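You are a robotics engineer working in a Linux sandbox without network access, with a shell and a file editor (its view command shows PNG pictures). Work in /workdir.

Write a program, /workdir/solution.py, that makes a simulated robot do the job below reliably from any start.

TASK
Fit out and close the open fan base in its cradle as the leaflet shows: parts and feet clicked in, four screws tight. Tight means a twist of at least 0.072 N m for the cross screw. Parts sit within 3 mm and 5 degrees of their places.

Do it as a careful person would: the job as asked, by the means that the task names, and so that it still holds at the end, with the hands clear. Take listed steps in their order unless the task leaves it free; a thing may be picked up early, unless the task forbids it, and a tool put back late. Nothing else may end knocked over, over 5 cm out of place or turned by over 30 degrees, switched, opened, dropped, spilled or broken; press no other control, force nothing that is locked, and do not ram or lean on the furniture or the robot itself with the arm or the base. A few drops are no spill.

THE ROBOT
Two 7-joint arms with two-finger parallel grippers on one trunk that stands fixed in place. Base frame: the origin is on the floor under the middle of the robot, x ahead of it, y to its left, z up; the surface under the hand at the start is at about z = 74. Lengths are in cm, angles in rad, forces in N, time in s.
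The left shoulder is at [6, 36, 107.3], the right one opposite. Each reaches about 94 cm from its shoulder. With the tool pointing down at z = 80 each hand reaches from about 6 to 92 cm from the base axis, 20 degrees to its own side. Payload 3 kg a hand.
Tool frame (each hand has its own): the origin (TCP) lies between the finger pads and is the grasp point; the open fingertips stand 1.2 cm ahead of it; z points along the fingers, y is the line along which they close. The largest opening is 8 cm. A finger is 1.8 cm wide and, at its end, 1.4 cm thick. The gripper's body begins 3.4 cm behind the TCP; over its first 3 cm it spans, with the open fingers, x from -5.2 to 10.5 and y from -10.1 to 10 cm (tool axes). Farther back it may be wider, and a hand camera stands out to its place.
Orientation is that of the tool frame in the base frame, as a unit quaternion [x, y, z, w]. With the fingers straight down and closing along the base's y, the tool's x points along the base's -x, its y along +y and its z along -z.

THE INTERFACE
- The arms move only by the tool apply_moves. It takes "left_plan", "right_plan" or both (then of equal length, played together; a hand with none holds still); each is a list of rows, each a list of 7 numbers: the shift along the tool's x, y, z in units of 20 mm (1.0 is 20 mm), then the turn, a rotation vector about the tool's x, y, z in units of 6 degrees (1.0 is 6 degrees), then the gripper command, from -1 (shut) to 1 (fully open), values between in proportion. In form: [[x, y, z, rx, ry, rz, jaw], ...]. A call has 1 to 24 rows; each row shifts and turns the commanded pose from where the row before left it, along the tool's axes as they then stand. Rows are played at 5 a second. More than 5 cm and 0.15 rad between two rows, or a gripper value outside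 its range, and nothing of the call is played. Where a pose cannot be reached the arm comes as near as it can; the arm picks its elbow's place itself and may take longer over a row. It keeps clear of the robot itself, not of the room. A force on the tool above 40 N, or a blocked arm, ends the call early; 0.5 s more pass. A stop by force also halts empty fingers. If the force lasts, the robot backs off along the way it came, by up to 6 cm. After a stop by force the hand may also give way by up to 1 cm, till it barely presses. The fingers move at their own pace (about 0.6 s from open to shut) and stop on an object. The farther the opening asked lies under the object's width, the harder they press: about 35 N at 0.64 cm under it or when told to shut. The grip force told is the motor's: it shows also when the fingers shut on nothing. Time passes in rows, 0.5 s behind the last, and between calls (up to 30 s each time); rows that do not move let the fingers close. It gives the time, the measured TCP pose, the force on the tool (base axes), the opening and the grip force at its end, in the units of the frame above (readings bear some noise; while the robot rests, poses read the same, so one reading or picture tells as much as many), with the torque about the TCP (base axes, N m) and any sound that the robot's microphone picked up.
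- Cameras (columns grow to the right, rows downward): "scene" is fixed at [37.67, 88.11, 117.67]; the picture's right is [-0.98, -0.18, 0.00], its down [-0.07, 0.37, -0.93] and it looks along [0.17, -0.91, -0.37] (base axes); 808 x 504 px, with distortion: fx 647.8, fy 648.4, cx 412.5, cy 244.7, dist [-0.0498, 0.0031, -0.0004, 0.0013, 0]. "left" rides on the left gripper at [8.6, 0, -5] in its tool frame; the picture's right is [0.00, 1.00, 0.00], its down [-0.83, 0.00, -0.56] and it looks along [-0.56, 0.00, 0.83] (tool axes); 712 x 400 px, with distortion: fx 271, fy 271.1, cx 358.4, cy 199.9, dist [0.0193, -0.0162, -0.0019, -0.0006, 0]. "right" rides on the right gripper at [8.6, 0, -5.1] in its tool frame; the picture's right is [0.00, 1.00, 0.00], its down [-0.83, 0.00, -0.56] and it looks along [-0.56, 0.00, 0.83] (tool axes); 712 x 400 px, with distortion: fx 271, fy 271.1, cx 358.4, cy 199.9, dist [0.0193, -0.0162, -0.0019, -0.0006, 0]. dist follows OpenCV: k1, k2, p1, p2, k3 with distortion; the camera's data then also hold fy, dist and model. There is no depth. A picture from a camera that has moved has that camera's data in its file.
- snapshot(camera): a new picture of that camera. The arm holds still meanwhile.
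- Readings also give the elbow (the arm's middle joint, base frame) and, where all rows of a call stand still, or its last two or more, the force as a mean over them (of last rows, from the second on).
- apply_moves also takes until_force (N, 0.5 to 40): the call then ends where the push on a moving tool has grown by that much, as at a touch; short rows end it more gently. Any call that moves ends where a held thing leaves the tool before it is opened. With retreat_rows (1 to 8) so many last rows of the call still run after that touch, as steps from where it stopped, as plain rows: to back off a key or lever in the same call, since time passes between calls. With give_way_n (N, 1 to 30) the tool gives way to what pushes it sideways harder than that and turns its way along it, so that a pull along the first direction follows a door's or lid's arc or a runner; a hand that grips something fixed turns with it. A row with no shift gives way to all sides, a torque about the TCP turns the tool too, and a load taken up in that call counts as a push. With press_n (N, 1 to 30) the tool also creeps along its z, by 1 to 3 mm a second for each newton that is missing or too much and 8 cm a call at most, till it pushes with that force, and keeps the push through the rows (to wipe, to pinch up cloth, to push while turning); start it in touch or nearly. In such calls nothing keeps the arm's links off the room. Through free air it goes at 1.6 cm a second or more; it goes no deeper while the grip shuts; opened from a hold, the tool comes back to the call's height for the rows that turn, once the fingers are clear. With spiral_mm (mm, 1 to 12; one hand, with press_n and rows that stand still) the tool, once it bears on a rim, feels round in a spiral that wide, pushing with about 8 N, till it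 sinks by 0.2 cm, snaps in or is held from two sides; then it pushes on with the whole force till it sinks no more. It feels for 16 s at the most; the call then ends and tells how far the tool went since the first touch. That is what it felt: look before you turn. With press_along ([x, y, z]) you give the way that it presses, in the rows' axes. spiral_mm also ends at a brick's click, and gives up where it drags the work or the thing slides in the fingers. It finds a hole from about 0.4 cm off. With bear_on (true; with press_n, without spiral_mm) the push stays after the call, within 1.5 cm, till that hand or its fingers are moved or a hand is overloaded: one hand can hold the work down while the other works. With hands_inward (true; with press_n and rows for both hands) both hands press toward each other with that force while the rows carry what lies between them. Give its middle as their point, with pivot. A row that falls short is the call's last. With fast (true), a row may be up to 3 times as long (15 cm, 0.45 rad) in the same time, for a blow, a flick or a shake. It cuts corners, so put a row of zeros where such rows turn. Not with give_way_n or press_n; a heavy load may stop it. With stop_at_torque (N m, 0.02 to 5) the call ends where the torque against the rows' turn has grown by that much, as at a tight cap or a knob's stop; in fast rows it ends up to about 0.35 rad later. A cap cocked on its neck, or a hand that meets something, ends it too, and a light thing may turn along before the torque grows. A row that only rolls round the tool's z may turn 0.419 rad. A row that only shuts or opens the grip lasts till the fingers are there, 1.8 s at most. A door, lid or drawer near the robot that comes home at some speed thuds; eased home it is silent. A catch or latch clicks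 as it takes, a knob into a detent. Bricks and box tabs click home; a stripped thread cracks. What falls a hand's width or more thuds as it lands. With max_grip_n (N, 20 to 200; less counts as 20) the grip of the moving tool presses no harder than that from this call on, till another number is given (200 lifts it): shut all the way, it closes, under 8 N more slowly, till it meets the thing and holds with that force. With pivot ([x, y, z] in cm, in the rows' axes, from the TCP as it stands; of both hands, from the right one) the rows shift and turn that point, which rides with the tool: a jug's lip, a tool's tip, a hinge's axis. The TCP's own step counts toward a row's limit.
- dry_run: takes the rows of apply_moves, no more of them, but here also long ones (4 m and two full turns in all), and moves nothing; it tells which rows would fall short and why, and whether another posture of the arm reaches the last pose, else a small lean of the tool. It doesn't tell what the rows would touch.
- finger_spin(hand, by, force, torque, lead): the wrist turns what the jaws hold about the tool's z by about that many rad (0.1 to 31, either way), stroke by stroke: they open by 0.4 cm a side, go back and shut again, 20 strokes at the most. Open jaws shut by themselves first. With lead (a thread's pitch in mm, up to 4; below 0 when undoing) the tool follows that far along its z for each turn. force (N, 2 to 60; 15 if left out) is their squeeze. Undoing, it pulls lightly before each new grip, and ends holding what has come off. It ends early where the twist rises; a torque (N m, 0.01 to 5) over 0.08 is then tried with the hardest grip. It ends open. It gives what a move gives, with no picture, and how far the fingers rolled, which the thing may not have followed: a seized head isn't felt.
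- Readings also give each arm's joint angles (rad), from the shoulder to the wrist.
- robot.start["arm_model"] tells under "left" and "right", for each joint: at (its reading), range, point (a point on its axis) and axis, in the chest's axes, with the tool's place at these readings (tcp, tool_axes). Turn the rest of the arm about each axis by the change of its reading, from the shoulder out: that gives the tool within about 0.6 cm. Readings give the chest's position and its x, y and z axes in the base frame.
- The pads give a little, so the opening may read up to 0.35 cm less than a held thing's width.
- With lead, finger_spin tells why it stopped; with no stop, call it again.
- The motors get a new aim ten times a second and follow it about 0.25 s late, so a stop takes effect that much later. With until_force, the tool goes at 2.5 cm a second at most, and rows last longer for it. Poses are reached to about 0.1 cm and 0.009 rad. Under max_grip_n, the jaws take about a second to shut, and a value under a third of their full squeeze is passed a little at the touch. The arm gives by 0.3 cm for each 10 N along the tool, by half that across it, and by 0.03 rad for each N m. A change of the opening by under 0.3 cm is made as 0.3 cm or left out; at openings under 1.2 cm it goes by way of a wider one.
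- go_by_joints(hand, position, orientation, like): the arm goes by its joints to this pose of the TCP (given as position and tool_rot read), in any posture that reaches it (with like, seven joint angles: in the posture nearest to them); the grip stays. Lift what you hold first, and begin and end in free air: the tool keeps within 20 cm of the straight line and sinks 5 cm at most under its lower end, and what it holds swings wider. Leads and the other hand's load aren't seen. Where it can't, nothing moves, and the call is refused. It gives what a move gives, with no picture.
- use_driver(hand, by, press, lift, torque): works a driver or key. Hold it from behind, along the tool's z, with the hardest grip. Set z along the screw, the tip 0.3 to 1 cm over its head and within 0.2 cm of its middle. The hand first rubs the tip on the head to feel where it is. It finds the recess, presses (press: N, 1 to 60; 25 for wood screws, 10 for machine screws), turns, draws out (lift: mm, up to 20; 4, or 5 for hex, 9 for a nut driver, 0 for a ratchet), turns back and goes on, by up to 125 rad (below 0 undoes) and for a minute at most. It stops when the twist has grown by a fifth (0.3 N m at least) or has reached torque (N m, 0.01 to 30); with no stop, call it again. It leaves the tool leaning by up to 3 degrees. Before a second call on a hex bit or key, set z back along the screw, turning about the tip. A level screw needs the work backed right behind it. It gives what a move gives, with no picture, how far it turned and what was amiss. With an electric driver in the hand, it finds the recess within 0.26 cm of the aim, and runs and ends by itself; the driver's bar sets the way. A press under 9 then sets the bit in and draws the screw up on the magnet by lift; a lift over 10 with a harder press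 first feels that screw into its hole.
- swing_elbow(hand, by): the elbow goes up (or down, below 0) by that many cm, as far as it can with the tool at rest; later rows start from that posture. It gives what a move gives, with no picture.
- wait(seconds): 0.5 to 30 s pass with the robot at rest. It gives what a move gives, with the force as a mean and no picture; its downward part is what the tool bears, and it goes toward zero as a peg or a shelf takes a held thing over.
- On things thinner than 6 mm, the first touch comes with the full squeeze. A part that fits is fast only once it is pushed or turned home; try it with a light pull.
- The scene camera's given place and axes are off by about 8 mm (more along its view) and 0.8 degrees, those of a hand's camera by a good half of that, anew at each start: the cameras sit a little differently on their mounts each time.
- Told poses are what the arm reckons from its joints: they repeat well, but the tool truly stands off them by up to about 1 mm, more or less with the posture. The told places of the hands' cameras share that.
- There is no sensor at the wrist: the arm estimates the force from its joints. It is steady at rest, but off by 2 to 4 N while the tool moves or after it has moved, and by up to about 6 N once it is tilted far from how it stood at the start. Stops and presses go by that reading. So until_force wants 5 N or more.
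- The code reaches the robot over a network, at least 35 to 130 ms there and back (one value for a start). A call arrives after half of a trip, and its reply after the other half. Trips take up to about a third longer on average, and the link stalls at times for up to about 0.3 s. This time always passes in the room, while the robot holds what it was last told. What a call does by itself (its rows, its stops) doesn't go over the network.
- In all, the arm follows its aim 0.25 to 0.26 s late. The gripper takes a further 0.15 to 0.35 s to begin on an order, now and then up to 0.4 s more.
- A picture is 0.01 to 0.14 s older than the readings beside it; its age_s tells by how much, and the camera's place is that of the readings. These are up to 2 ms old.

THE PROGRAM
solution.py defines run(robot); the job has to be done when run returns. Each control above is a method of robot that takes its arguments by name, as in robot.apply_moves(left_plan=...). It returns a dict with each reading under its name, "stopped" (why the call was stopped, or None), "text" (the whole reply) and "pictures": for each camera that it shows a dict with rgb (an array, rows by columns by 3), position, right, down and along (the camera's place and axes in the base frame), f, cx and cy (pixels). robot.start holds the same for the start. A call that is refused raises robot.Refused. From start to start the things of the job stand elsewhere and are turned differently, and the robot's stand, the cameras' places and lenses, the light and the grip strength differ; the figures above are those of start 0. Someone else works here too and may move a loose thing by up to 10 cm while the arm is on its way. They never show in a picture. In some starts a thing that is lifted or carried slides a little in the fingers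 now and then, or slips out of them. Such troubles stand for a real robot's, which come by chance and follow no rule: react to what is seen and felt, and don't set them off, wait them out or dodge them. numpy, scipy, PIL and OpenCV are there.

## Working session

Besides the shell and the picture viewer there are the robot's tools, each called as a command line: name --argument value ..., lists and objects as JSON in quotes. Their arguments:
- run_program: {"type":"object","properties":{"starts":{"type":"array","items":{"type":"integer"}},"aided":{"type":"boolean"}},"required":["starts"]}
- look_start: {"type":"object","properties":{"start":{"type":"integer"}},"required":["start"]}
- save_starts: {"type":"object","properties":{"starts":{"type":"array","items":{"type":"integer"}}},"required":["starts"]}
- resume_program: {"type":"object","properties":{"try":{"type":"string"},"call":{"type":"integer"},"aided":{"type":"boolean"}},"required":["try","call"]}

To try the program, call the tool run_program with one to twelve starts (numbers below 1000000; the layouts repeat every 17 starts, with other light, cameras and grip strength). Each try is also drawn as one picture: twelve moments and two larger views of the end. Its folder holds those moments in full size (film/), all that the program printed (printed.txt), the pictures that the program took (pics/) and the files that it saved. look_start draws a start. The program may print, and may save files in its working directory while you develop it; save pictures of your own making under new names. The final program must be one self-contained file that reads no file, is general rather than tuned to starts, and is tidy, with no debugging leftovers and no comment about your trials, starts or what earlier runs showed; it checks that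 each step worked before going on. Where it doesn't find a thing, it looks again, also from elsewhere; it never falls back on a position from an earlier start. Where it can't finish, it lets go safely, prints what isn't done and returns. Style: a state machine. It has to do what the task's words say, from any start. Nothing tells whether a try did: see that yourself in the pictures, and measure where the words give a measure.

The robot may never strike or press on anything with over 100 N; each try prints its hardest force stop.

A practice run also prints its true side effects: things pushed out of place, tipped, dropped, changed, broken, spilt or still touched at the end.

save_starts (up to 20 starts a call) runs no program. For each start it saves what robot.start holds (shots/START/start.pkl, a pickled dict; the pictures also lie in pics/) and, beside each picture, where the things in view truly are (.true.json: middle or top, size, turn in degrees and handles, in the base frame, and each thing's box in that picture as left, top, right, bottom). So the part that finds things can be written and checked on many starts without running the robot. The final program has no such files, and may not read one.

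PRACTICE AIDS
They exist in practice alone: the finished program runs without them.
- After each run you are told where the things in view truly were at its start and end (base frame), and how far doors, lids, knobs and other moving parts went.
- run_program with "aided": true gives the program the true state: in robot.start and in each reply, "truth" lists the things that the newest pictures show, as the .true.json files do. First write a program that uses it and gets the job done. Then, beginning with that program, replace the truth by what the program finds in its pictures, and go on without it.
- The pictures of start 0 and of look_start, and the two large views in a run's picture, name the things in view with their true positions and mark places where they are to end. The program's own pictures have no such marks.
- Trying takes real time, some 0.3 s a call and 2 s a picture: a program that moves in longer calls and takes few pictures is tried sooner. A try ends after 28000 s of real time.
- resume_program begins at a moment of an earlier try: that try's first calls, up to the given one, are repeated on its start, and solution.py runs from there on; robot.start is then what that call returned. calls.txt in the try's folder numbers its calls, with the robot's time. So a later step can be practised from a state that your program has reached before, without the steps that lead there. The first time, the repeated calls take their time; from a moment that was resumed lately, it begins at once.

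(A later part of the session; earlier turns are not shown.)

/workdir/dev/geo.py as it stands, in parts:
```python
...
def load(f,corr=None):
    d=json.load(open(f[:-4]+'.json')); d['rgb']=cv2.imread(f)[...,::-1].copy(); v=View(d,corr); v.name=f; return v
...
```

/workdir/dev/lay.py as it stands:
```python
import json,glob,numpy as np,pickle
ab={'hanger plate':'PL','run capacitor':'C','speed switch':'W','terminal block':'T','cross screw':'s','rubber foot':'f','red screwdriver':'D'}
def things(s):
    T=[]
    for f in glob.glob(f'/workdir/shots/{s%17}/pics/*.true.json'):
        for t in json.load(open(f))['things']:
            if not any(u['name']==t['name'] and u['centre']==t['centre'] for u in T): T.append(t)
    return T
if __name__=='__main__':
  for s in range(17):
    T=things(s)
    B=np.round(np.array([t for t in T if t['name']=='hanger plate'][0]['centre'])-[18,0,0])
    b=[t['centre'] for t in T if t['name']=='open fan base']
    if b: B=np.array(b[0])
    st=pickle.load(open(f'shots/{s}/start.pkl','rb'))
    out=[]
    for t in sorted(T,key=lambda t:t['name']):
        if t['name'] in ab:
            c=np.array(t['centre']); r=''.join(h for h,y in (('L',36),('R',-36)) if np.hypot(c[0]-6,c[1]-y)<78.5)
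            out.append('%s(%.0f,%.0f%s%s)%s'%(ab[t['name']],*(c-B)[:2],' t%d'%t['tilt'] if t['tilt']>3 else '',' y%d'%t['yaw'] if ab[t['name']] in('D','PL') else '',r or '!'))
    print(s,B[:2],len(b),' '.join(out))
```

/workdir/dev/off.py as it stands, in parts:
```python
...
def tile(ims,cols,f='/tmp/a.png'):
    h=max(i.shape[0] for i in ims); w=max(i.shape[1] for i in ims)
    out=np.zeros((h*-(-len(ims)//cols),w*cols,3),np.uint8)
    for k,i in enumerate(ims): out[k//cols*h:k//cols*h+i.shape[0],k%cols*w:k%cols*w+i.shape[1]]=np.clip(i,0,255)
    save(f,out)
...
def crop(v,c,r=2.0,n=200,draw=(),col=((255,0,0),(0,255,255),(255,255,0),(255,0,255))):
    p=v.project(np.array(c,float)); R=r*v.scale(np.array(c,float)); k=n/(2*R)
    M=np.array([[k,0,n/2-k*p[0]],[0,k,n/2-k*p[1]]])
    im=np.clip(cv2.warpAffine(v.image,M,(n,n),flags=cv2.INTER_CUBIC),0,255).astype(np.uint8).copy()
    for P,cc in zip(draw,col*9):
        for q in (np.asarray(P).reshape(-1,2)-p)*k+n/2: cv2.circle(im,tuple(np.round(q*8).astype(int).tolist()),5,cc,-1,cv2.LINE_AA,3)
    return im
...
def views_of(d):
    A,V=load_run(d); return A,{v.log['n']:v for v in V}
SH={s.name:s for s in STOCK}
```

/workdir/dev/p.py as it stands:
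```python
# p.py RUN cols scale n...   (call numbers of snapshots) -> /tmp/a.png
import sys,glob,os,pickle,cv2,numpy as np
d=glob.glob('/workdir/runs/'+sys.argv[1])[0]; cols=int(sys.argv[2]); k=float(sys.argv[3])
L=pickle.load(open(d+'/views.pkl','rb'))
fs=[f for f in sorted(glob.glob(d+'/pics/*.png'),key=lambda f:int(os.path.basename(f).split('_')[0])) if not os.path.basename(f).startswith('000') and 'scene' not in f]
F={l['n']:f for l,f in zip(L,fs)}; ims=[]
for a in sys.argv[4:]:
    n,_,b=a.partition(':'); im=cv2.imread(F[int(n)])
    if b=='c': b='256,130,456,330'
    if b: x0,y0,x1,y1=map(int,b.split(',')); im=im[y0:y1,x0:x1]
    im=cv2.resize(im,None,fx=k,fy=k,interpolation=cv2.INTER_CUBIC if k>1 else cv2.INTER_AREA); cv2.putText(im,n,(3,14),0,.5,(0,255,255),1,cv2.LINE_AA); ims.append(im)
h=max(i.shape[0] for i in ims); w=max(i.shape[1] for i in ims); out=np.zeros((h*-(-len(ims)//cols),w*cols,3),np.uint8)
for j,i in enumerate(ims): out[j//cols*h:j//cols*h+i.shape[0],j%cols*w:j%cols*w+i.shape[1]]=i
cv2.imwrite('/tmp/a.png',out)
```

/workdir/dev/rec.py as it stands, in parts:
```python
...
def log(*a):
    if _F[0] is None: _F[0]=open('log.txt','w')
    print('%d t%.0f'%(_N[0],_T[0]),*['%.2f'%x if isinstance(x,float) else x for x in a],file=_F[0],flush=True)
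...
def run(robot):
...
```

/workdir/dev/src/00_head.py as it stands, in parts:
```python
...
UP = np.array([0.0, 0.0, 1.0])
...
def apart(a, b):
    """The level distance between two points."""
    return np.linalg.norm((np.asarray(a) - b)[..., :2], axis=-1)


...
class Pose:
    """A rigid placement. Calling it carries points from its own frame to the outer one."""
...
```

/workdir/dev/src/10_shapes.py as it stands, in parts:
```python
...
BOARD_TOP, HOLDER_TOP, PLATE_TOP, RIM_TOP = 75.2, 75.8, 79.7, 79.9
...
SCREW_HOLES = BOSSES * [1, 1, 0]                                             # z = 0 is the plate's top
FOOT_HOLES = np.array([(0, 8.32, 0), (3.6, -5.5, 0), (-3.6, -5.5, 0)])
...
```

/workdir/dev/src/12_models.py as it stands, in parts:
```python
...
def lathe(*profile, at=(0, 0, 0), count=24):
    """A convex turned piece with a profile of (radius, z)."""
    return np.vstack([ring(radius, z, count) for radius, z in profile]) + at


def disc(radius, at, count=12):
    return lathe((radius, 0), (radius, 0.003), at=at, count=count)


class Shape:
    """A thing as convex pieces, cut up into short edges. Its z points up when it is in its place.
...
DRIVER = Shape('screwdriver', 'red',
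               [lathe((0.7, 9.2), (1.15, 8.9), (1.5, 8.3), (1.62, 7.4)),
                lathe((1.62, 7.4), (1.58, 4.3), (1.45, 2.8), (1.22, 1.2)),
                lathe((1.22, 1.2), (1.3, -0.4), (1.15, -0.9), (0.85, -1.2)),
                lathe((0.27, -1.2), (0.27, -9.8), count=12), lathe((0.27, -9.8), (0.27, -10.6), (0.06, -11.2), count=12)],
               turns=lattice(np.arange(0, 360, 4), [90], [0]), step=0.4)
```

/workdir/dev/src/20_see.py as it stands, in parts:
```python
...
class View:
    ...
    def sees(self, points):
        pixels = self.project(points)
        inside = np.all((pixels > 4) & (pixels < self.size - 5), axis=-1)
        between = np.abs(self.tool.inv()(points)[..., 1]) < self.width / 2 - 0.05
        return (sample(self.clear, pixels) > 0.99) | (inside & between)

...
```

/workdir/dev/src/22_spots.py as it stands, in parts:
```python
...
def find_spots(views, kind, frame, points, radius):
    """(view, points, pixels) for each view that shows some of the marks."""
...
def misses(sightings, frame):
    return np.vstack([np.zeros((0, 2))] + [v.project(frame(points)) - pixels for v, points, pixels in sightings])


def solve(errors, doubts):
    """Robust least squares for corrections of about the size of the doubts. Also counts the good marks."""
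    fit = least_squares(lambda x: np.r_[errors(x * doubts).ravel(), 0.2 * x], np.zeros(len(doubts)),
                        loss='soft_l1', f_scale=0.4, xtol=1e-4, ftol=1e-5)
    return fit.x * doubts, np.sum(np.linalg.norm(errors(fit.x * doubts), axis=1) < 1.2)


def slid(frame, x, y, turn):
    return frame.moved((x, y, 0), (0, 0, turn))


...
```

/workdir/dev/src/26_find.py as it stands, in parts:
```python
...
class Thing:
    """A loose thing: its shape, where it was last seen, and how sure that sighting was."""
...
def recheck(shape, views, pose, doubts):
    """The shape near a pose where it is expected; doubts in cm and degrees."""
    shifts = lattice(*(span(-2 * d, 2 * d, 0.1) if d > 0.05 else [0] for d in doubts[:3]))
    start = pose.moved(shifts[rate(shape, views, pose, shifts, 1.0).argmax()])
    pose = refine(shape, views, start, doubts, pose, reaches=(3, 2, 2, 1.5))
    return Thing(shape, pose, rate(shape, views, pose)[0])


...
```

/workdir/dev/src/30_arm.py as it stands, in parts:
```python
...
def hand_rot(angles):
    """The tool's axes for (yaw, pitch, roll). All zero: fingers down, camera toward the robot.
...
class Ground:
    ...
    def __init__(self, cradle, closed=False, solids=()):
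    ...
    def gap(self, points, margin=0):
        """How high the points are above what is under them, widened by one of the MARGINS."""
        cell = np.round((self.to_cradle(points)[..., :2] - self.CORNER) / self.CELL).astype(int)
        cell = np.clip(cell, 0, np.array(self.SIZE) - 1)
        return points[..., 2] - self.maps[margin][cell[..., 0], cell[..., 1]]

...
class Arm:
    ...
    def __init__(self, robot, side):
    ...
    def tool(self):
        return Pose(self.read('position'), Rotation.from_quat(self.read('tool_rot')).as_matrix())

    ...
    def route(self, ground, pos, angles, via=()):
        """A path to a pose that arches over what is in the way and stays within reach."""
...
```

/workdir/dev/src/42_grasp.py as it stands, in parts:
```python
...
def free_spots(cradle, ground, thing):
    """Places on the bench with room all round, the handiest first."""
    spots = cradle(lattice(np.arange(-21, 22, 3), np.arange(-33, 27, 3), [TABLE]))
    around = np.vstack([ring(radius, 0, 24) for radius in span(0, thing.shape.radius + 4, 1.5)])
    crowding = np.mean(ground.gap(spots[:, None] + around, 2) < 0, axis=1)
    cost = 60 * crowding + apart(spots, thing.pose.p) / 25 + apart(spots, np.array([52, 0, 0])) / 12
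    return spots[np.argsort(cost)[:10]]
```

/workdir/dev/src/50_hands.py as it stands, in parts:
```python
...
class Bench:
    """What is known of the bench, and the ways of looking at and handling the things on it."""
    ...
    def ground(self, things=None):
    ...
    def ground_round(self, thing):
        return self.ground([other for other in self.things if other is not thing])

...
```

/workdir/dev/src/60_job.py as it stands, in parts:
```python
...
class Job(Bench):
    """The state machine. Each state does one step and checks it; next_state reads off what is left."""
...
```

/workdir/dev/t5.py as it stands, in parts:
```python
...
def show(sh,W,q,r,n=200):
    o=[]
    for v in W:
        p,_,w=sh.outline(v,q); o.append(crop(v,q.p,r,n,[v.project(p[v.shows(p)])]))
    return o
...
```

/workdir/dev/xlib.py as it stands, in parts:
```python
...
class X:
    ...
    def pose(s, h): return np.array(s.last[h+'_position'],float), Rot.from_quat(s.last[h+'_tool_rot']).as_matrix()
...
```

```bash
cd /workdir/runs; cat > ../dev/l.sh <<'E'
#!/bin/bash
# l.sh RUN from to [extra grep -v pattern]
awk -v a=$2 -v b=$3 '$1+0>=a && $1+0<=b' /workdir/runs/$1/log.txt | grep -v -E "locate|recheck follow| roll |recheck take|settle|touch False . tcp.*tip None${4:+|$4}" | sed -E "$([ -z "$M" ] && echo 's/ M\[[^]]*\]//;') s/  */ /g; s/\[ /[/g; s/ \]/]/g; s/^([0-9]+) t[0-9]+/\1/" | cut -c1-170
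E
chmod +x ../dev/l.sh; grep -h heard 025*/log.txt | grep -v snap; grep -rhi "pop" 0[01]*/printed.txt | head -3;  ../dev/l.sh 025_start13 40 400 "plan|load|STATE fit" | head -120; cd ../dev; python p.py 025_start10 2 1 169 171 183
```

```text
131 t212   ! ['heard: pop'] None 
219 t319   ! ['heard: pop'] None 
45 inspect screw True [81.11 -7.86 74.9] r[-1.7 0. 0.] tilt 0
51 inspect screw False [85.14 19.31 74.82] r[-148.4 -0. 80.1] tilt 80
57 inspect screw True [78.57 -10.08 74.94] r[-1.9 0. 0.] tilt 0
63 inspect capacitor True [78.67 15.93 74.9] r[-35.5 0. 0.] tilt 0
68 base [59.01 1.01 0.] r[-0. 0. 0.]
78 took capacitor 3.72 [-0.03 0. 1.24] z[0. 0.]
85 touch True l tcp [58.66 6.53 79.48] tip [59.05 6.56 77.26] F[-1.5 1.5 3.1] w3.72
85 offer [59.02 6.61 77.8] sunk 0.54
86 press False l tcp [58.74 6.46 79.23] tip [59.14 6.47 77.02] F[-4.7 5.6 25.8] w3.72
87 press False l tcp [58.78 6.43 79.22] tip [59.18 6.44 77.01] F[-5. 4.9 29.4] w3.72
92 base [58.96 0.91 0.] r[0.7 0. 0.]
99 touch True l tcp [58.58 6.41 79.46] tip [58.91 6.45 77.26] F[-0.5 -0.1 -0.2] w3.72
99 offer [58.89 6.51 77.8] sunk 0.54
100 press False l tcp [58.67 6.4 79.2] tip [59. 6.42 77.] F[-7.1 4.7 26.8] w3.72
101 press False l tcp [58.71 6.39 79.19] tip [59.05 6.4 76.99] F[-5.6 4.8 30.2] w3.72
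106 base [58.92 0.86 0.] r[0.8 0. 0.]
113 touch True l tcp [58.68 6.38 79.61] tip [59. 6.44 77.48] F[1.1 0.1 0.] w3.72
113 offer [58.84 6.46 77.8] sunk 0.32
114 press False l tcp [58.74 6.39 79.55] tip [59.09 6.42 77.42] F[-3.8 6. 25.2] w3.72
115 press False l tcp [58.79 6.39 79.54] tip [59.14 6.42 77.41] F[-5.1 6.5 29.3] w3.72
120 base [59.01 0.85 0.] r[0.2 0. 0.]
127 touch True l tcp [58.38 6.38 79.87] tip [58.85 6.51 77.63] F[0. 1. -0.9] w3.72
127 offer [58.99 6.45 77.8] sunk 0.17
132 base [59.02 0.87 0.] r[0.3 0. 0.]
139 touch True l tcp [58.73 6.49 79.46] tip [59. 6.57 77.36] F[0.8 1.5 -0.8] w3.72
139 offer [59. 6.47 77.8] sunk 0.44
140 press False l tcp [58.81 6.43 79.22] tip [59.09 6.48 77.12] F[-6.1 3.8 24.7] w3.72
141 press False l tcp [58.85 6.42 79.21] tip [59.13 6.47 77.11] F[-5.7 4.6 30.3] w3.72
146 base [59.06 0.87 0.] r[0.1 0. 0.]
153 touch True l tcp [58.7 6.36 79.64] tip [59. 6.41 77.45] F[0.6 1.4 -1.3] w3.72
153 offer [59.05 6.47 77.8] sunk 0.35
154 ! ['heard: snap'] None 
154 press True l tcp [58.84 6.41 79.11] tip [59.13 6.45 76.92] F[-7.4 9.3 27.5] w3.72
163 inspect switch True [52.47 28.26 74.96] r[31.5 0. 0.] tilt 0
167 base [59.02 0.84 0.] r[-1. 0. 0.]
177 took switch 2.93 [-0.76 0. 1.21] z[33. 0.]
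184 touch True l tcp [59.01 0.32 79.5] tip [59.08 0.41 77.11] F[-1.2 3.6 -0.2] w2.93
184 offer [59.01 0.44 77.8] sunk 0.69
185 ! ['heard: snap'] None 
185 press True l tcp [59.03 0.36 79.34] tip [59.1 0.45 76.95] F[-10.1 11.2 23.9] w2.93
194 inspect terminal block True [43.84 -0.18 74.93] r[141.8 0. 0.] tilt 0
198 base [59.06 0.85 0.] r[-1. 0. 0.]
208 took terminal block 1.92 [0.04 0. 1.2] z[-3. 0.]
215 touch True l tcp [58.92 -5.14 79.23] tip [59. -5.08 77.15] F[1.4 1.9 -1.4] w1.92
215 offer [58.96 -5.05 77.8] sunk 0.65
216 ! ['heard: snap'] None 
216 press True l tcp [58.91 -5.14 79.11] tip [59. -5.09 77.03] F[-6.9 7.3 24.8] w1.92
218 STATE make_room cpu 20
219 ! ['heard: pop'] None 
226 inspect foot True [77.92 -4.99 75.36] r[-3.1 0. 0.] tilt 0
237 took foot 1.58 [0.56 0. 1.06] z[-24. 0.]
241 ! [] stopped in row 1 (left hand): the force on the tool passed its limit at 40 N (the readings are from after the stop); the commanded pose is now the measured one 
241 TROUBLE the left arm stopped: stopped in row 1 (left hand): the force on the tool passed its limit at 40 N (the readings are from after the stop); the commanded pose 
242 STATE put_back cpu 26
244 touch True l tcp [78.07 -5. 76.1] tip [78.38 -5.49 74.61] F[-0.3 1.4 -0.2] w1.61
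246 STATE make_room cpu 26
254 inspect screw True [81.13 -7.87 74.91] r[0.8 0. 0.] tilt 0
266 took screw 0.77 [0.4 0. 1.31] z[-6. 0.]
268 spot 268 hole [0.03 -0.09 0.]
273 touch True r tcp [65.86 -18.34 78.02] tip [65.64 -18.29 75.9] F[1. 1.2 0.9] w0.77
273 offer [65.57 -18.22 75.8] sunk -0.10
276 spot 276 hole [-0.01 -0.02 0.]
281 touch True r tcp [65.65 -18.29 77.34] tip [65.58 -18.26 75.14] F[1.1 0.6 1.7] w0.77
281 offer [65.56 -18.24 75.8] sunk 0.66
283 STATE make_room cpu 27
291 inspect screw True [78.62 -9.86 74.99] r[-4.1 0. 0.] tilt 0
301 took screw 0.77 [0.1 0. 1.32] z[0. 0.]
303 spot 303 hole [-0.08 0.02 0.]
308 touch True r tcp [61.36 -18.11 77.4] tip [61.45 -18.2 75.3] F[-0.8 -0.2 2.1] w0.77
308 offer [61.46 -18.14 75.8] sunk 0.50
310 STATE make_room cpu 29
317 inspect foot True [78.2 -5.04 75.35] r[-1.2 0. 0.] tilt 0
327 took foot 1.58 [-0.38 0. 0.87] z[9. 0.]
329 ! [] stopped in row 2 (right hand): the force on the tool passed its limit at 40 N (the readings are from after the stop); the commanded pose is now the measured one 
329 TROUBLE the right arm stopped: stopped in row 2 (right hand): the force on the tool passed its limit at 40 N (the readings are from after the stop); the commanded pos
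330 STATE put_back cpu 35
333 touch True r tcp [78.42 -5.2 75.99] tip [78.21 -5.07 73.93] F[1.1 -0.4 0.9] w1.58
335 STATE make_room cpu 35
342 inspect foot True [78.33 -5.24 75.2] r[43. -0.6 32.1] tilt 32
352 took foot 1.61 [-0.11 0. 0.57] z[36. 0.]
353 ! [] stopped in row 21 (right hand): the force on the tool passed its limit at 40 N (the readings are from after the stop); the commanded pose is now the measured one
353 TROUBLE the right arm stopped: stopped in row 21 (right hand): the force on the tool passed its limit at 40 N (the readings are from after the stop); the commanded po
354 STATE put_back cpu 39
356 touch True r tcp [78.38 -5.28 75.72] tip [77.93 -4.77 74.17] F[1.6 1.9 2.7] w1.61
358 STATE make_room cpu 39
365 inspect foot True [78.21 -4.88 75.21] r[45. 0.1 33.4] tilt 33
375 took foot 1.61 [-0.24 0. 0.52] z[39. -0.]
378 ! [] stopped in row 2 (right hand): the force on the tool passed its limit at 40 N (the readings are from after the stop); the commanded pose is now the measured one 
378 TROUBLE the right arm stopped: stopped in row 2 (right hand): the force on the tool passed its limit at 40 N (the readings are from after the stop); the commanded pos
379 STATE put_back cpu 43
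381 touch True r tcp [78.5 -5.07 75.43] tip [78.1 -4.58 74.64] F[1.9 -0.5 2.9] w1.61
384 END ['capacitor', 'switch', 'terminal block'] ['out', 'out', 'out', 'out']
```

View /tmp/a.png

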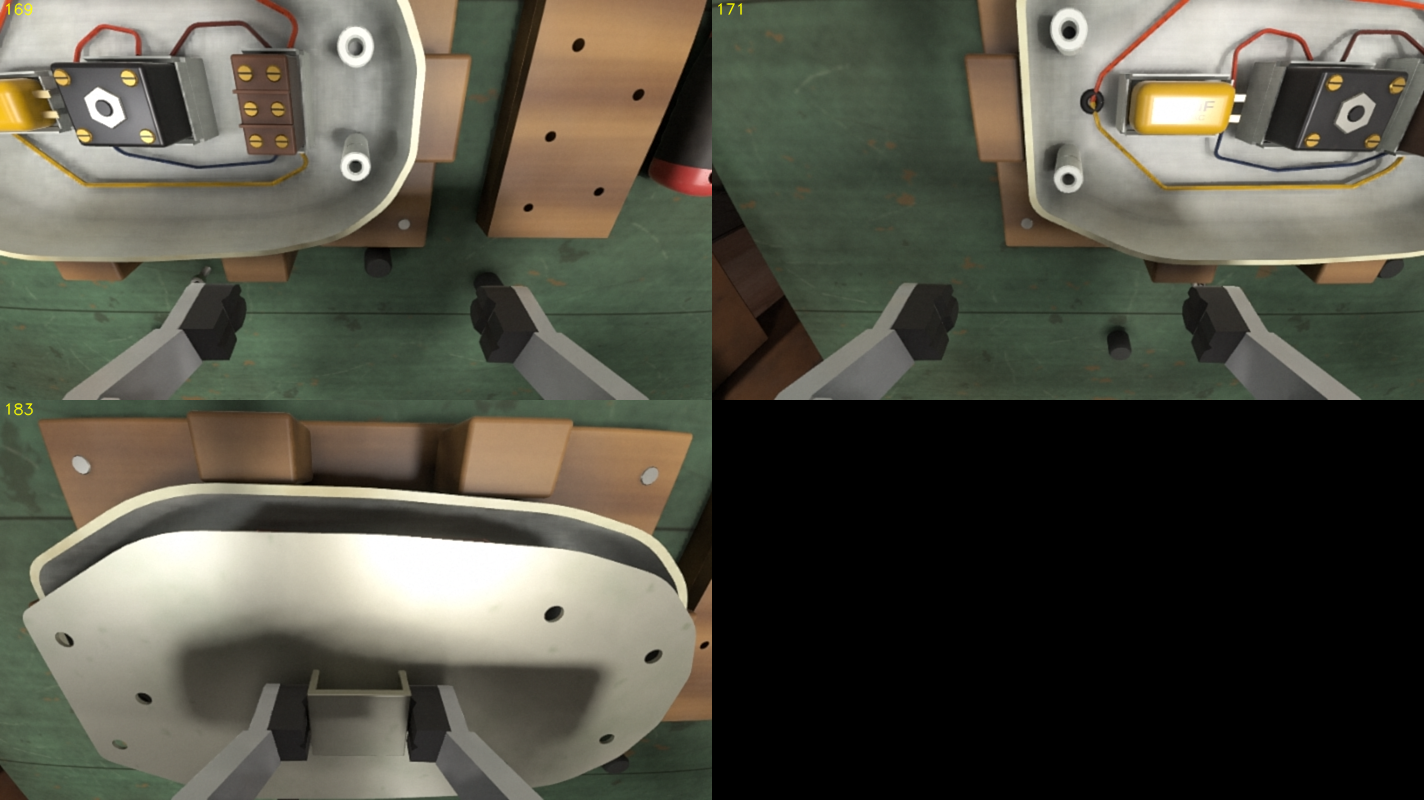

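```bash
cd /workdir/runs; awk '$1>=226 && $1<=242 || $1==317 || $1==342|| $1==365' 025_start13/log.txt | cut -c1-200; ls 025_start13/film; cd ../dev; python p.py 025_start13 2 1 239 221
```

```text
226 t330   locate [222, 224, 226] 0.80
226 t330  inspect foot True [77.92 -4.99 75.36] r[-3.1  0.   0. ] tilt 0
226 t330  plan left cost 13.0 lean 24 spin 300 pick [77.96 -5.07 76.54] [-63.  24.   0.] open 2.8 hold [0.56 0.   1.04] -> spot 5 [-180.   -2.    0.]
230 t343   recheck take [230] foot 0.77 d [-0.01  0.07 -0.  ] [77.9  -4.92 75.36] r[-3.1 -0.  -0. ]
234 t346   settle [77.93 -5.   79.03] err [-0.02 -0.   -0.01] [-63.1  24.   -0. ]
235 t350   touch False l tcp [77.91 -5.   76.56] tip None F[ 3.  -0.8 -0.8] M[-0.1   0.34  0.03] w2.83
237 t353  took foot 1.58 [0.56 0.   1.06] z[-24.   0.]
239 t358   recheck follow_load [239] foot 0.15 d [-0.04  0.07 -0.  ] [0.51 0.07 1.06] r[ 117.8  -11.7 -158.9]
239 t358   load 0.42 [0.56 0.   1.06] z[-24.   0.] -> [-0.13  0.06  0.47] z[-11.  -0.] SLID
241 t360   ! [] stopped in row 1 (left hand): the force on the tool passed its limit at 40 N (the readings are from after the stop); the commanded pose is now the measured one 
241 t360 TROUBLE the left arm stopped: stopped in row 1 (left hand): the force on the tool passed its limit at 40 N (the readings are from after the stop); the commanded pose is now the measured one
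242 t361 STATE put_back cpu 26
317 t476   locate [313, 315, 317] 0.76
317 t476  inspect foot True [78.2  -5.04 75.35] r[-1.2  0.   0. ] tilt 0
317 t476  plan right cost 12.5 lean -9 spin 150 pick [78.34 -5.13 76.38] [149.  -9.   0.] open 2.8 hold [-0.32  0.    1.  ] -> spot 5 [ 0. 22.  0.]
342 t522   locate [338, 340, 342] 0.79
342 t522  inspect foot True [78.33 -5.24 75.2 ] r[43.  -0.6 32.1] tilt 32
342 t522  plan right cost 11.0 lean -36 spin 90 pick [78.36 -5.28 75.82] [133.  -4.  -1.] open 2.8 hold [-0.09  0.    0.62] -> spot 5 [0. 4. 0.]
365 t564   locate [361, 363, 365] 0.74
365 t564  inspect foot True [78.21 -4.88 75.21] r[45.   0.1 33.4] tilt 33
365 t564  plan right cost 10.9 lean -39 spin 90 pick [78.31 -4.98 75.79] [135.  -6.   0.] open 2.8 hold [-0.19  0.    0.57] -> spot 5 [0. 4. 0.]
00_0s.png
01_28s.png
02_65s.png
03_94s.png
04_127s.png
05_159s.png
06_211s.png
07_263s.png
08_328s.png
09_410s.png
10_513s.png
11_605s.pngTraceback (most recent call last):
  File "/workdir/dev/p.py", line 8, in <module>
    n,_,b=a.partition(':'); im=cv2.imread(F[int(n)])
                                          ~^^^^^^^^
KeyError: 221
```

View /workdir/runs/025_start13/film.png

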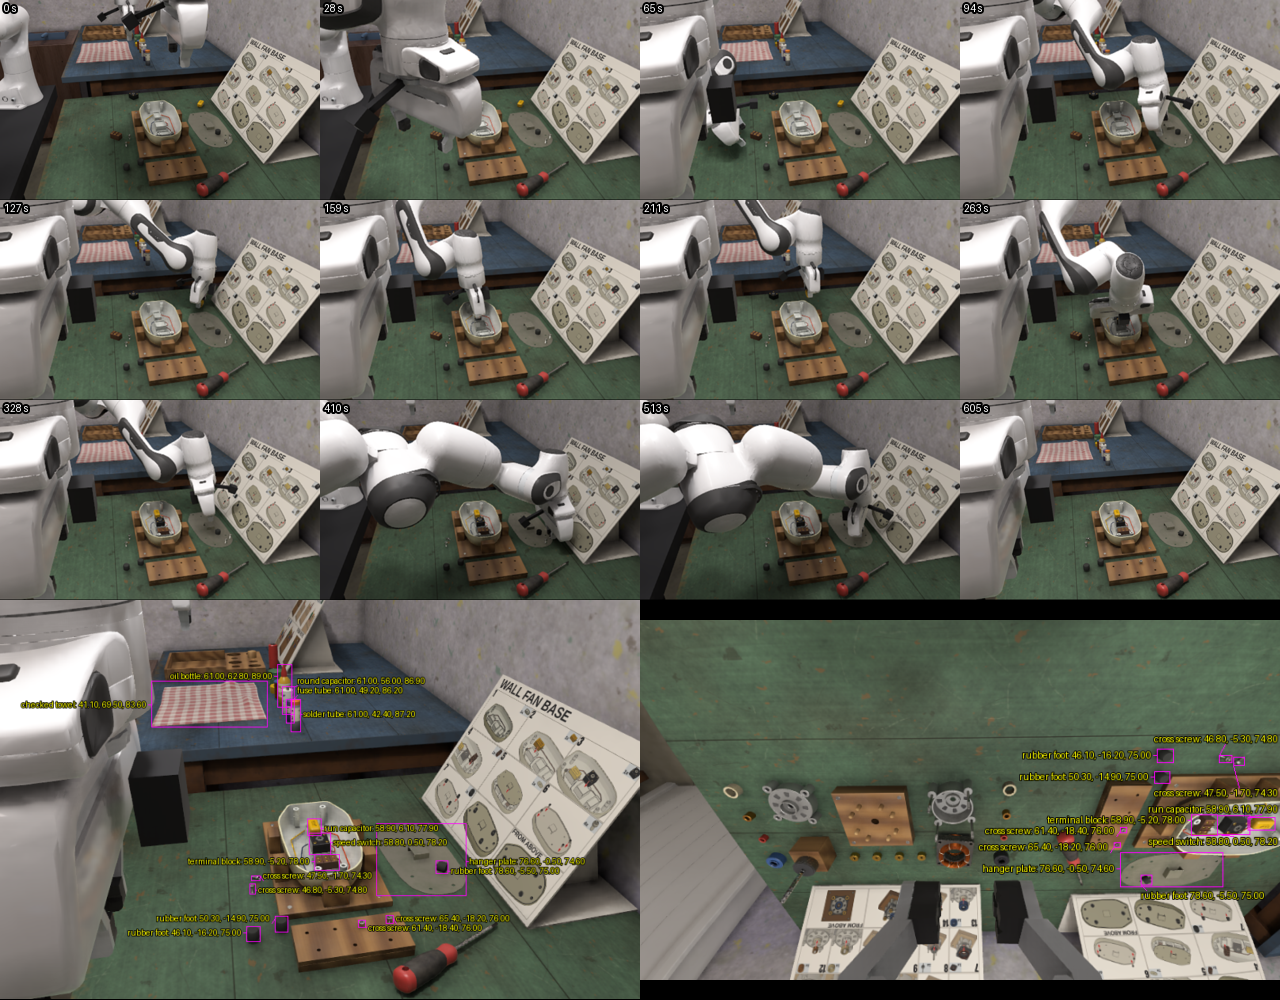

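```bash
cd /workdir/dev; cat >> off.py <<'E'
def load_state(run,n):
    s=int(run.split('start')[-1]); rb=types.SimpleNamespace(start=pickle.load(open(f'/workdir/shots/{s%17}/start.pkl','rb')))
    J=Job.__new__(Job); Bench.__init__(J,rb); memo={}
    class U(pickle.Unpickler):
        def persistent_load(s,i):
            if i[0]=='t':
                t=memo.setdefault(i[1],Thing.__new__(Thing)); t.__dict__.update(i[2]); return t
            return SH[i[1]] if i[0]=='s' else J.arms[i[1]=='right'] if i[0]=='a' else Pose(i[1],np.array(i[2])) if i[0]=='p' else (Pick if i[0]=='k' else Move)(*i[1])
    d,A=U(open(f'/workdir/runs/{run}/state{n}.pkl','rb')).load(); J.__dict__.update(d)
    for a,x in zip(J.arms,A): a.__dict__.update(x)
    return J
E
cat > t15.py <<'E'
from off import *
J=load_state('025_start13',310); t=J.blocker; G=J.ground_round(t); S=free_spots(J.cradle,G,t); print(S, G.gap(S))
J=load_state('025_start10',130); a=J.arms[0]; print(a.pos,a.angles,a.jaw); a.reply=dict(a.reply,left_width=2.5)
for p,an in a.route(J.ground(),np.array([38.,50,108]),np.zeros(3))[:4]: print(p,an)
E
python t15.py; sed -n 128,132p ../runs/025_start10/calls.txt;  python p.py 025_start13 2 1 239 222
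```

```text
[[53.01  1.01 74.  ]
 [53.02 -1.99 74.  ]
 [56.01  1.02 74.  ]
 [56.02 -1.98 74.  ]
 [50.01  1.01 74.  ]
 [50.02 -1.99 74.  ]
 [59.02 -1.98 74.  ]
 [59.01  1.02 74.  ]
 [53.01  4.01 74.  ]
 [56.03 -4.98 74.  ]] [-5.9  -5.9  -3.6  -3.6  -0.   -0.   -3.6  -4.97 -5.9  -3.6 ]
[59.09 -5.01 80.2 ] [ 0.11 -0.11 -0.23] 2.51
[59.09 -5.01 81.83] [ 0.11 -0.11 -0.23]
[57.85 -1.77 81.84] [ 0.11 -0.11 -0.22]
[56.61  1.46 83.47] [ 0.1 -0.1 -0.2]
[55.37  4.7  85.11] [ 0.09 -0.09 -0.19]
128 206.8 s apply_moves
129 209.0 s apply_moves
130 210.2 s apply_moves
131 212.1 s apply_moves
132 217.5 s apply_moves
```

View /tmp/a.png

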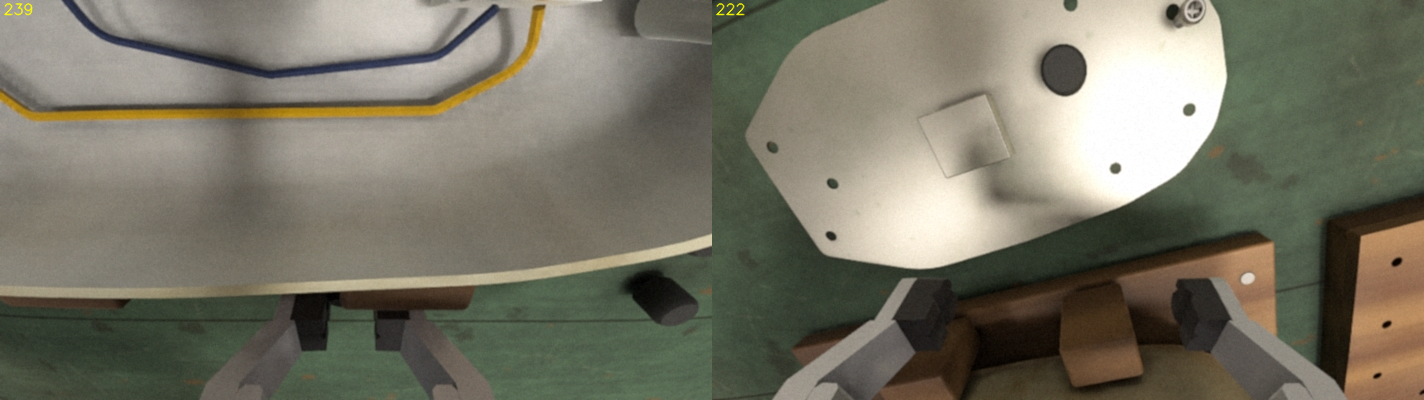

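```bash
cd /workdir/dev; grep -E "plan" ../runs/025_start1[34]/log.txt | grep -E "open 4.9" | cut -c1-200; ./l.sh 025_start14 0 1200 "plan|load|STATE|base|touch|spot|found" | awk '{if($2=="offer") printf "%s:%s ",$1,$NF; else if($2=="press") printf "p%s ",$12; else if ($2=="inspect"||$2=="recheck") ; else print}' | head -70; M=1 ./l.sh 025_start10 554 740 | awk '{if($2=="press") printf "%s/%s ",$12,$18; else print}' | sed 's/\]//g'
```

```text
../runs/025_start13/log.txt:63 t105  plan left cost 4.6 lean 0 spin 0 pick [78.67 15.93 76.15] [-36.  -0.   0.] open 4.9 hold [0.   0.   1.25] -> spot 0 [-0.  0.  0.]
../runs/025_start14/log.txt:54 t102  plan right cost 5.0 lean 0 spin 0 pick [43.43  4.28 76.08] [-36.  -0.   0.] open 4.9 hold [0.   0.   1.25] -> spot 0 [0. 0. 0.]
../runs/025_start14/log.txt:181 t246  plan right cost 4.3 lean 0 spin 0 pick [43.63  4.41 76.11] [-36.  -0.   0.] open 4.9 hold [0.   0.   1.25] -> spot 0 [0. 0. 0.]
../runs/025_start14/log.txt:311 t406  plan right cost 4.3 lean 0 spin 0 pick [43.64  4.31 76.1 ] [-37.  -0.   0.] open 4.9 hold [0.   0.   1.25] -> spot 0 [0. 0. 0.]
69 took capacitor 4.03 [-0.02 0. 1.25] z[0. 0.]
76:0.85 p76.88] p76.87] 90:0.02 102:-0.03 114:0.43 p77.31] p77.3] 132:-0.65 144:-0.02 156:-0.01 168:0.03 169 TROUBLE the capacitor did not go in
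195 took capacitor 3.75 [-0.09 0. 1.31] z[0. 0.]
202:0.63 p76.96] p76.95] 216:0.37 217 ! [] stopped in row 4 (right hand): the force on the tool passed its limit at 40 N (the readings are from after the stop); the commanded pose is now the measured one 
p77.38] p77.1] 230:0.56 p77.05] p77.04] 244:0.33 p77.25] p77.24] 258:0.25 p77.47] p77.45] 272:0.08 284:0.02 296:0.23 p77.49] p77.47] 299 TROUBLE the capacitor did not go in
325 took capacitor 3.73 [-0.05 0. 1.28] z[0. 0.]
332:0.45 p77.06] p77.04] 346:0.47 p77.08] p77.06] 360:0.54 p77.03] p77.02] 374:0.52 p77.05] p77.05] 388:0.55 p77.03] p77.03] 402:0.23 403 ! ['heard: snap'] None 
p76.89] 426 took switch 2.92 [0.03 0. 0.98] z[0. 0.]
433:0.67 434 ! ['heard: snap'] None 
p77.01] 454 took terminal block 1.91 [0.01 0. 1.14] z[0. 0.]
461:0.54 462 ! ['heard: snap'] None 
p77.12] 480 took foot 1.59 [-0.6 0. 1.01] z[30. -0.]
487:0.11 507 took screw 0.78 [0.36 -0. 1.31] z[-3. -0.]
514:0.62 538 took plate 3.17 [-0.56 0.45 1.43] z[9. -0.]
545:0.24 568 took screw 0.78 [0.54 0. 1.33] z[-9. 0.]
575:-0.13 582:0.68 659 took screw 0.78 [0.02 0. 1.23] z[0. 0.]
666:0.54 739 took screw 0.81 [-0.03 0. 1.2] z[0. 0.]
744:0.53 820 took screw 0.78 [0.36 0. 1.37] z[-3. 0.]
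827:-0.16 835:-0.02 843:-0.02 851:0.03 859:-0.02 867:0.02 875:-0.02 883:-0.01 884 TROUBLE the screw did not go in
904 took screw 0.78 [0.4 0. 1.29] z[-3. 0.]
911:-0.09 919:-0.00 927:-0.00 935:-0.01 943:-0.00 951:0.02 959:0.00 967:-0.01 968 TROUBLE the screw did not go in
990 took screw 0.78 [0.44 0. 1.26] z[-3. 0.]
997:-0.20 1005:0.09 1013:0.03 1021:-0.01 1029:0.01 1034:0.02 1042:-0.02 1050:-0.01 1051 TROUBLE the screw did not go in
1073 took screw 0.78 [0.42 -0. 1.48] z[-3. 0.]
1079:-0.10 1087:-0.01 1092:-0.00 1100:-0.01 1107:-0.00 1115:-0.01 1123:0.01 1130:-0.00 1131 TROUBLE the screw did not go in
1138 END ['capacitor', 'switch', 'terminal block', 'plate', 'screw', 'screw', 'screw'] ['down', 'down', 'down', 'out']
554 STATE tighten cpu 38
557 load 0.77 [0.48 0. 6.66 z[-0. -0. -> [0.28 -0.07 6.65 z[-0.5 0.6 SLID
557 recheck tighten [557 screwdriver 0.78 d [0.05 -0.01 -0.09 [0.32 -0.09 6.56 r[-105. 0.8 179.7
557 recheck tighten [557 screw 0.55 d [0.15 -0.06 -0. [56.75 11.33 79.42 r[0.4 0. 0.
562 touch True r tcp [56.4 11.27 98.49 tip [56.7 11.34 80.73 F[0.4 1.9 0.7 M[-0.2 -0.03 -0.02 w3.28
80.7/-0.06 80.71/-0.01 80.71/-0.01 80.73/-0.01 80.74/-0.06 80.73/0.03 80.73/0.02 80.73/-0.02 80.74/-0.18 80.72/-0.03 80.43/0.02 80.43/0.11 80.43/0.13 80.43/0.19 80.43/0.25 80.42/0.25 80.43/0.32 80.43/0.46 581 STATE tighten cpu 38
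583 load 0.74 [0.32 -0.09 6.56 z[-0.1 0.8 -> [0.27 -0.09 6.57 z[0.6 0.8 
583 recheck tighten [583 screwdriver 0.77 d [-0.07 0. -0.04 [0.2 -0.09 6.52 r[-104.9 1.1 -178.8
583 recheck tighten [583 screw 0.36 d [-0.12 -0.18 0. [61.12 -8.28 79.42 r[0.4 -0. 0.
587 touch True r tcp [60.8 -8.31 98.49 tip [61.14 -8.28 80.78 F[-0.7 0.9 0.1 M[-0.13 -0.05 0.08 w3.28
80.76/-0.04 80.76/0.04 80.76/0.13 80.76/-0.02 80.76/0.12 80.78/0.15 80.77/0.07 80.76/0.01 80.76/0. 80.59/0.16 80.48/0.05 80.47/-0.03 80.49/0.11 80.48/0.16 80.49/0.19 80.48/0.22 80.49/0.2 80.48/0.38 80.48/0.41 80.49/0.38 608 STATE tighten cpu 38
610 load 0.78 [0.2 -0.09 6.52 z[1.4 0.8 -> [0.17 -0.08 6.52 z[1.6 0.7 
610 recheck tighten [610 screwdriver 0.79 d [-0.01 0. -0.01 [0.17 -0.08 6.51 r[-104.9 1.2 -178.5
610 recheck tighten [610 screw 0.26 d [0.24 -0.04 -0. [61.83 11.39 79.42 r[0.4 0. 0.
615 touch True r tcp [61.57 11.31 98.07 tip [61.9 11.55 80.37 F[0.5 1.1 0.8 M[0.14 0.06 -0.01 w3.28
80.39/-0.07 80.4/0.02 80.38/-0.05 80.38/0.01 80.38/0.01 80.36/0.1 80.35/-0.05 80.37/0.05 80.38/-0.03 80.37/0.22 80.36/0.04 80.36/-0.05 80.36/0.03 80.37/0.04 80.37/0.06 80.38/0.09 80.38/0.12 80.36/0.02 80.36/0.08 80.37/0.04 80.38/0.03 80.37/0.07 80.36/0.09 80.36/0.15 80.36/0.07 80.36/0.06 80.37/-0.01 80.35/0.09 80.34/0.06 80.36/-0.04 646 TROUBLE the screwdriver did not get a screw tight
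647 STATE tighten cpu 39
650 load 0.80 [0.17 -0.08 6.51 z[1.8 0.7 -> [0.15 -0.11 6.51 z[1.9 1. 
650 recheck tighten [650 screwdriver 0.80 d [-0.01 -0. -0.01 [0.13 -0.11 6.5 r[-104.9 1.5 -178.3
650 recheck tighten [650 screw 0.35 d [-0.1 -0.15 0. [61.5 11.27 79.42 r[0.4 0. 0.
655 touch True r tcp [61.1 11.13 98.46 tip [61.55 11.33 80.77 F[0.5 2. 2.2 M[-0.37 0.01 -0.07 w3.28
80.78/0.05 80.78/0.01 80.77/0.08 80.78/-0.05 80.78/-0.06 80.76/0. 80.77/0.01 80.76/-0.02 80.77/-0.01 80.76/-0.02 80.78/0.02 80.75/-0.04 80.78/-0.02 80.77/0.11 80.77/0.06 80.77/0.02 80.77/0.13 80.77/0.11 80.76/0.05 80.76/0.13 80.76/0.13 80.47/0.14 80.47/0.14 80.47/0.2 80.47/0.4 80.47/0.29 80.46/0.52 683 STATE tighten cpu 39
685 load 0.76 [0.13 -0.11 6.5 z[2.1 1.1 -> [0.07 -0.13 6.51 z[2.7 1.1 
685 recheck tighten [685 screwdriver 0.76 d [-0.04 0. -0.01 [0.03 -0.13 6.5 r[-104.8 1.9 -177.3
685 recheck tighten [685 screw 0.45 d [0.05 -0.12 -0. [57.29 -8.25 79.42 r[0.4 0. 0.
690 touch True r tcp [56.92 -8.25 98.49 tip [57.33 -8.29 80.8 F[0.2 1.7 1.2 M[-0.3 0.03 0.07 w3.28
80.79/-0.06 80.78/0.04 80.76/0.01 80.76/-0.06 80.77/0.04 80.74/-0.11 80.75/0.08 80.74/0.04 80.74/0.05 80.74/0.13 80.74/0.1 80.75/0.09 80.57/-0.04 80.56/0.06 80.58/0.02 80.57/0.15 80.56/-0.01 80.55/0.06 80.56/0.05 80.58/0.05 80.57/0.04 80.57/0. 80.55/0.03 80.48/-0.03 80.46/-0.01 80.45/0.09 80.45/0.32 80.47/0.28 80.48/0.4 720 STATE return_driver cpu 39
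722 touch False r tcp [61.33 -19.65 92.02 tip [61.6 -20.32 74.34 F[0.4 1.3 0.7 M[-0.08 0.04 0.15 w3.25
722 TROUBLE the screwdriver did not meet the holder
723 STATE return_driver cpu 39
725 touch False r tcp [61.44 -19.62 91.95 tip [61.5 -20.24 74.27 F[1.6 1.8 -0.1 M[-0.17 0.07 0.16 w3.25
725 TROUBLE the screwdriver did not meet the holder
726 STATE return_driver cpu 39
728 touch False r tcp [61.35 -19.53 91.98 tip [61.47 -20.29 74.3 F[-2.2 1.7 -0.4 M[-0.17 -0.16 -0.04 w3.25
728 TROUBLE the screwdriver did not meet the holder
729 STATE return_driver cpu 39
731 touch False r tcp [61.33 -19.69 91.97 tip [61.53 -20.25 74.29 F[-1.8 0.1 -0.7 M[0.03 -0.2 0.08 w3.25
731 TROUBLE the screwdriver did not meet the holder
733 END ['capacitor', 'switch', 'terminal block', 'plate', 'screw', 'screw', 'screw', 'screw' ['tight', 'tight', 'tight', 'tight'
```

```bash
cd /workdir/dev; cat > t15.py <<'E'
from off import *
J=load_state('025_start10',720); a=J.arms[1]; print(a.pos,a.angles,a.jaw,J.stand); a.reply=dict(a.reply,right_width=3.2)
spot,an=J.stand; an=an*[1,0,0]
for p,x in a.route(J.ground(),spot+1.5*UP-hand_rot(an)@a.load.pose(DRIVER.tip),an): print(p,x,p+hand_rot(x)@a.load.pose(DRIVER.tip))
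E
python t15.py; sed -n 718,723p ../runs/025_start10/calls.txt; ./l.sh 025_start14 810 860; python p.py 025_start14 2 1 822 830
```

```text
[ 57.74  -8.24 100.87] [ 9.8  -3.68  1.35] 0.0 (array([ 61.48, -20.27,  75.8 ]), array([-45., -90.,   0.]))
[ 57.74  -8.24 100.87] [ 9.8  -3.68  1.35] [57.18 -8.27 83.19]
[ 58.19  -9.66 100.13] [ 2.95 -2.07  0.76] [58.13 -9.78 82.44]
[ 58.64 -11.08  99.53] [-3.9  -0.79  0.29] [ 58.95 -11.37  81.84]
[ 59.09 -12.5   99.04] [-10.75  -0.     0.  ] [ 59.59 -12.96  81.36]
[ 59.53 -13.92  97.93] [-17.6  -0.    0. ] [ 59.98 -14.44  80.24]
[ 59.98 -15.35  97.19] [-24.45  -0.     0.  ] [ 60.36 -15.91  79.51]
[ 60.43 -16.77  96.45] [-31.3   -0.26   0.1 ] [ 60.68 -17.3   78.77]
[ 60.88 -18.19  95.72] [-38.15  -0.3    0.11] [ 61.06 -18.74  78.03]
[ 61.33 -19.61  94.98] [-45.   0.   0.] [ 61.48 -20.27  77.3 ]
[ 61.33 -19.61  94.98] [-45.  -0.   0.] [ 61.48 -20.27  77.3 ]
718 1126.9 s apply_moves
719 1127.9 s apply_moves
720 1128.8 s apply_moves
721 1131.4 s apply_moves
722 1136.0 s apply_moves
723 1136.8 s apply_moves
810 inspect screw True [75.13 -21.68 74.84] r[-1.1 0. 0.] tilt 0
810 plan right cost 2.7 lean 3 spin 195 pick [74.78 -21.76 76.23] [194. 3. 0.] open 2.0 hold [0.43 0. 1.37] -> spot 0 [75. 3. 0.]
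820 took screw 0.78 [0.36 0. 1.37] z[-3. 0.]
822 load 0.69 [0.36 0. 1.37] z[-3. 0.] -> [0.39 0.03 1.37] z[-3. -0.] 
822 spot 822 eye None
827 touch True r tcp [57.67 -8.41 82.02] tip [57.54 -8.71 79.86] F[1.1 1.7 1.6] w0.78
827 offer [57.56 -8.77 79.7] sunk -0.16
830 load 0.66 [0.4 0.03 1.52] z[-3. -0.] -> [0.24 0.03 1.52] z[-3. -0.] 
830 spot 830 eye None
835 touch True r tcp [57.66 -8.65 82.03] tip [57.57 -8.79 79.72] F[2.7 2.8 0.2] w0.78
835 offer [57.56 -8.77 79.7] sunk -0.02
838 load 0.68 [0.24 0.03 1.54] z[-3. -0.] -> [0.19 0.04 1.54] z[-3. -0.1] 
838 spot 838 eye None
843 touch True r tcp [57.62 -8.48 82.05] tip [57.54 -8.57 79.72] F[1.1 1.3 0.5] w0.76
843 offer [57.56 -8.77 79.7] sunk -0.02
846 load 0.69 [0.19 0.04 1.56] z[-3. -0.1] -> [0.16 0.04 1.56] z[-3. -0.1] 
846 spot 846 eye None
851 touch True r tcp [57.59 -8.88 82.02] tip [57.53 -8.95 79.67] F[3. 1.2 0.4] w0.76
851 offer [57.56 -8.77 79.7] sunk 0.03
854 load 0.68 [0.16 0.04 1.53] z[-3. -0.1] -> [0.19 0.04 1.53] z[-3. -0.1] 
854 spot 854 eye None
859 touch True r tcp [57.5 -8.65 82.04] tip [57.43 -8.74 79.72] F[2. 0.5 0.2] w0.76
859 offer [57.56 -8.77 79.7] sunk -0.02
```

View /tmp/a.png

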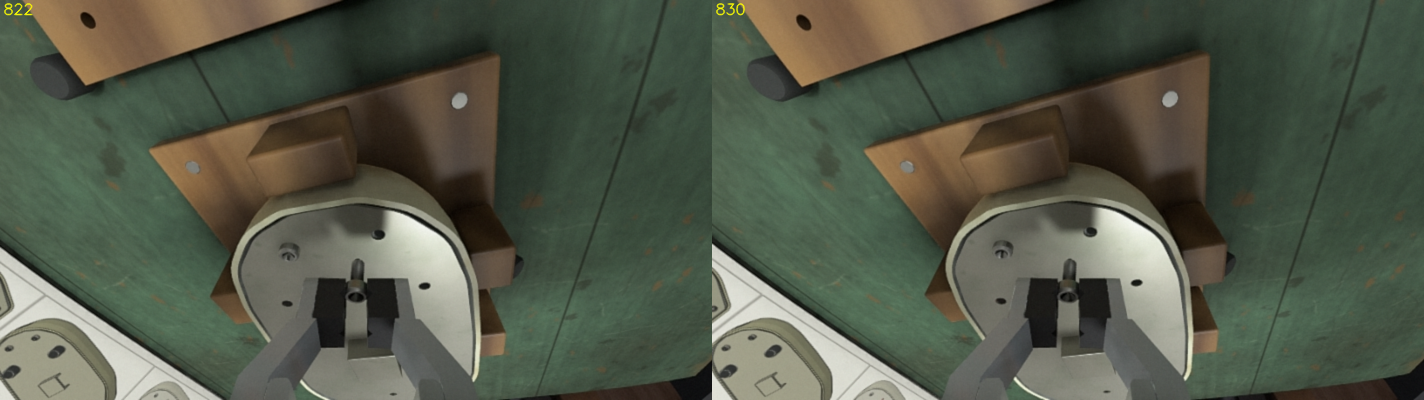

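```bash
cd /workdir/dev
cat > t15.py <<'E'
from off import *
from t5 import show
HEAD=Shape('head','glint',[lathe((0.41,0.0),(0.41,0.42),(0.35,0.5))],[disc(0.26,(0,0,.5),16)],step=.12)
I=[]
for r in('025_start10','025_start14'):
  A,V=views_of(r)
  for n,v in V.items():
    if v.tag[0] in('tighten','run_down'):
        b=Pose(*v.log['cradle']); S=find_spots([v],'eye',b,FOOT_HOLES+PLATE_TOP*UP,.9)
        x,good=solve(lambda x:misses(S,slid(b,*x)),np.array([.3,.3,.03])); b=slid(b,*x)
        H=b(SCREW_HOLES+PLATE_TOP*UP); h=H[apart(H,v.tool.p).argmin()]+UP*(.5 if v.tag[0]=='run_down' else 0)
        t=recheck(HEAD,[v],Pose(h),(.12,.12,.01,.1,.1,.1))
        print(n,v.tag[0],v.sees(b(FOOT_HOLES+PLATE_TOP*UP)).sum(),good,h,t.pose.p-h,round(t.score,2))
        I+=[crop(v,h,1.5,230)]+show(HEAD,[v],t.pose,1.5,230)
tile(I,6)
E
python t15.py
```

```text
223 run_down 1 1 [56.66 10.83 80.2 ] [-0.22  0.1  -0.  ] 0.53
303 run_down 2 2 [61.05 -8.51 80.2 ] [-0.11 -0.04 -0.  ] 0.58
387 run_down 2 1 [61.61 11.24 80.2 ] [0.01 0.03 0.  ] 0.61
469 run_down 1 1 [57.28 -8.22 80.2 ] [-0.1 -0.  -0. ] 0.57
557 tighten 3 3 [56.6  11.31 79.7 ] [ 0.12  0.01 -0.  ] 0.54
583 tighten 3 3 [61.18 -8.21 79.7 ] [-0.06 -0.05  0.  ] 0.39
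610 tighten 3 3 [61.44 11.28 79.7 ] [ 0.12 -0.03 -0.  ] 0.27
650 tighten 3 3 [61.25 11.36 79.7 ] [ 0.09 -0.02 -0.  ] 0.28
685 tighten 3 3 [57.21 -8.21 79.7 ] [ 0.07 -0.04 -0.  ] 0.48
587 run_down 2 1 [56.7  10.85 80.2 ] [-0.13  0.03 -0.  ] 0.44
671 run_down 2 1 [61.17 -8.56 80.2 ] [-0.2  -0.07 -0.  ] 0.46
749 run_down 2 2 [61.87 10.94 80.2 ] [-0.08  0.02 -0.  ] 0.54
```

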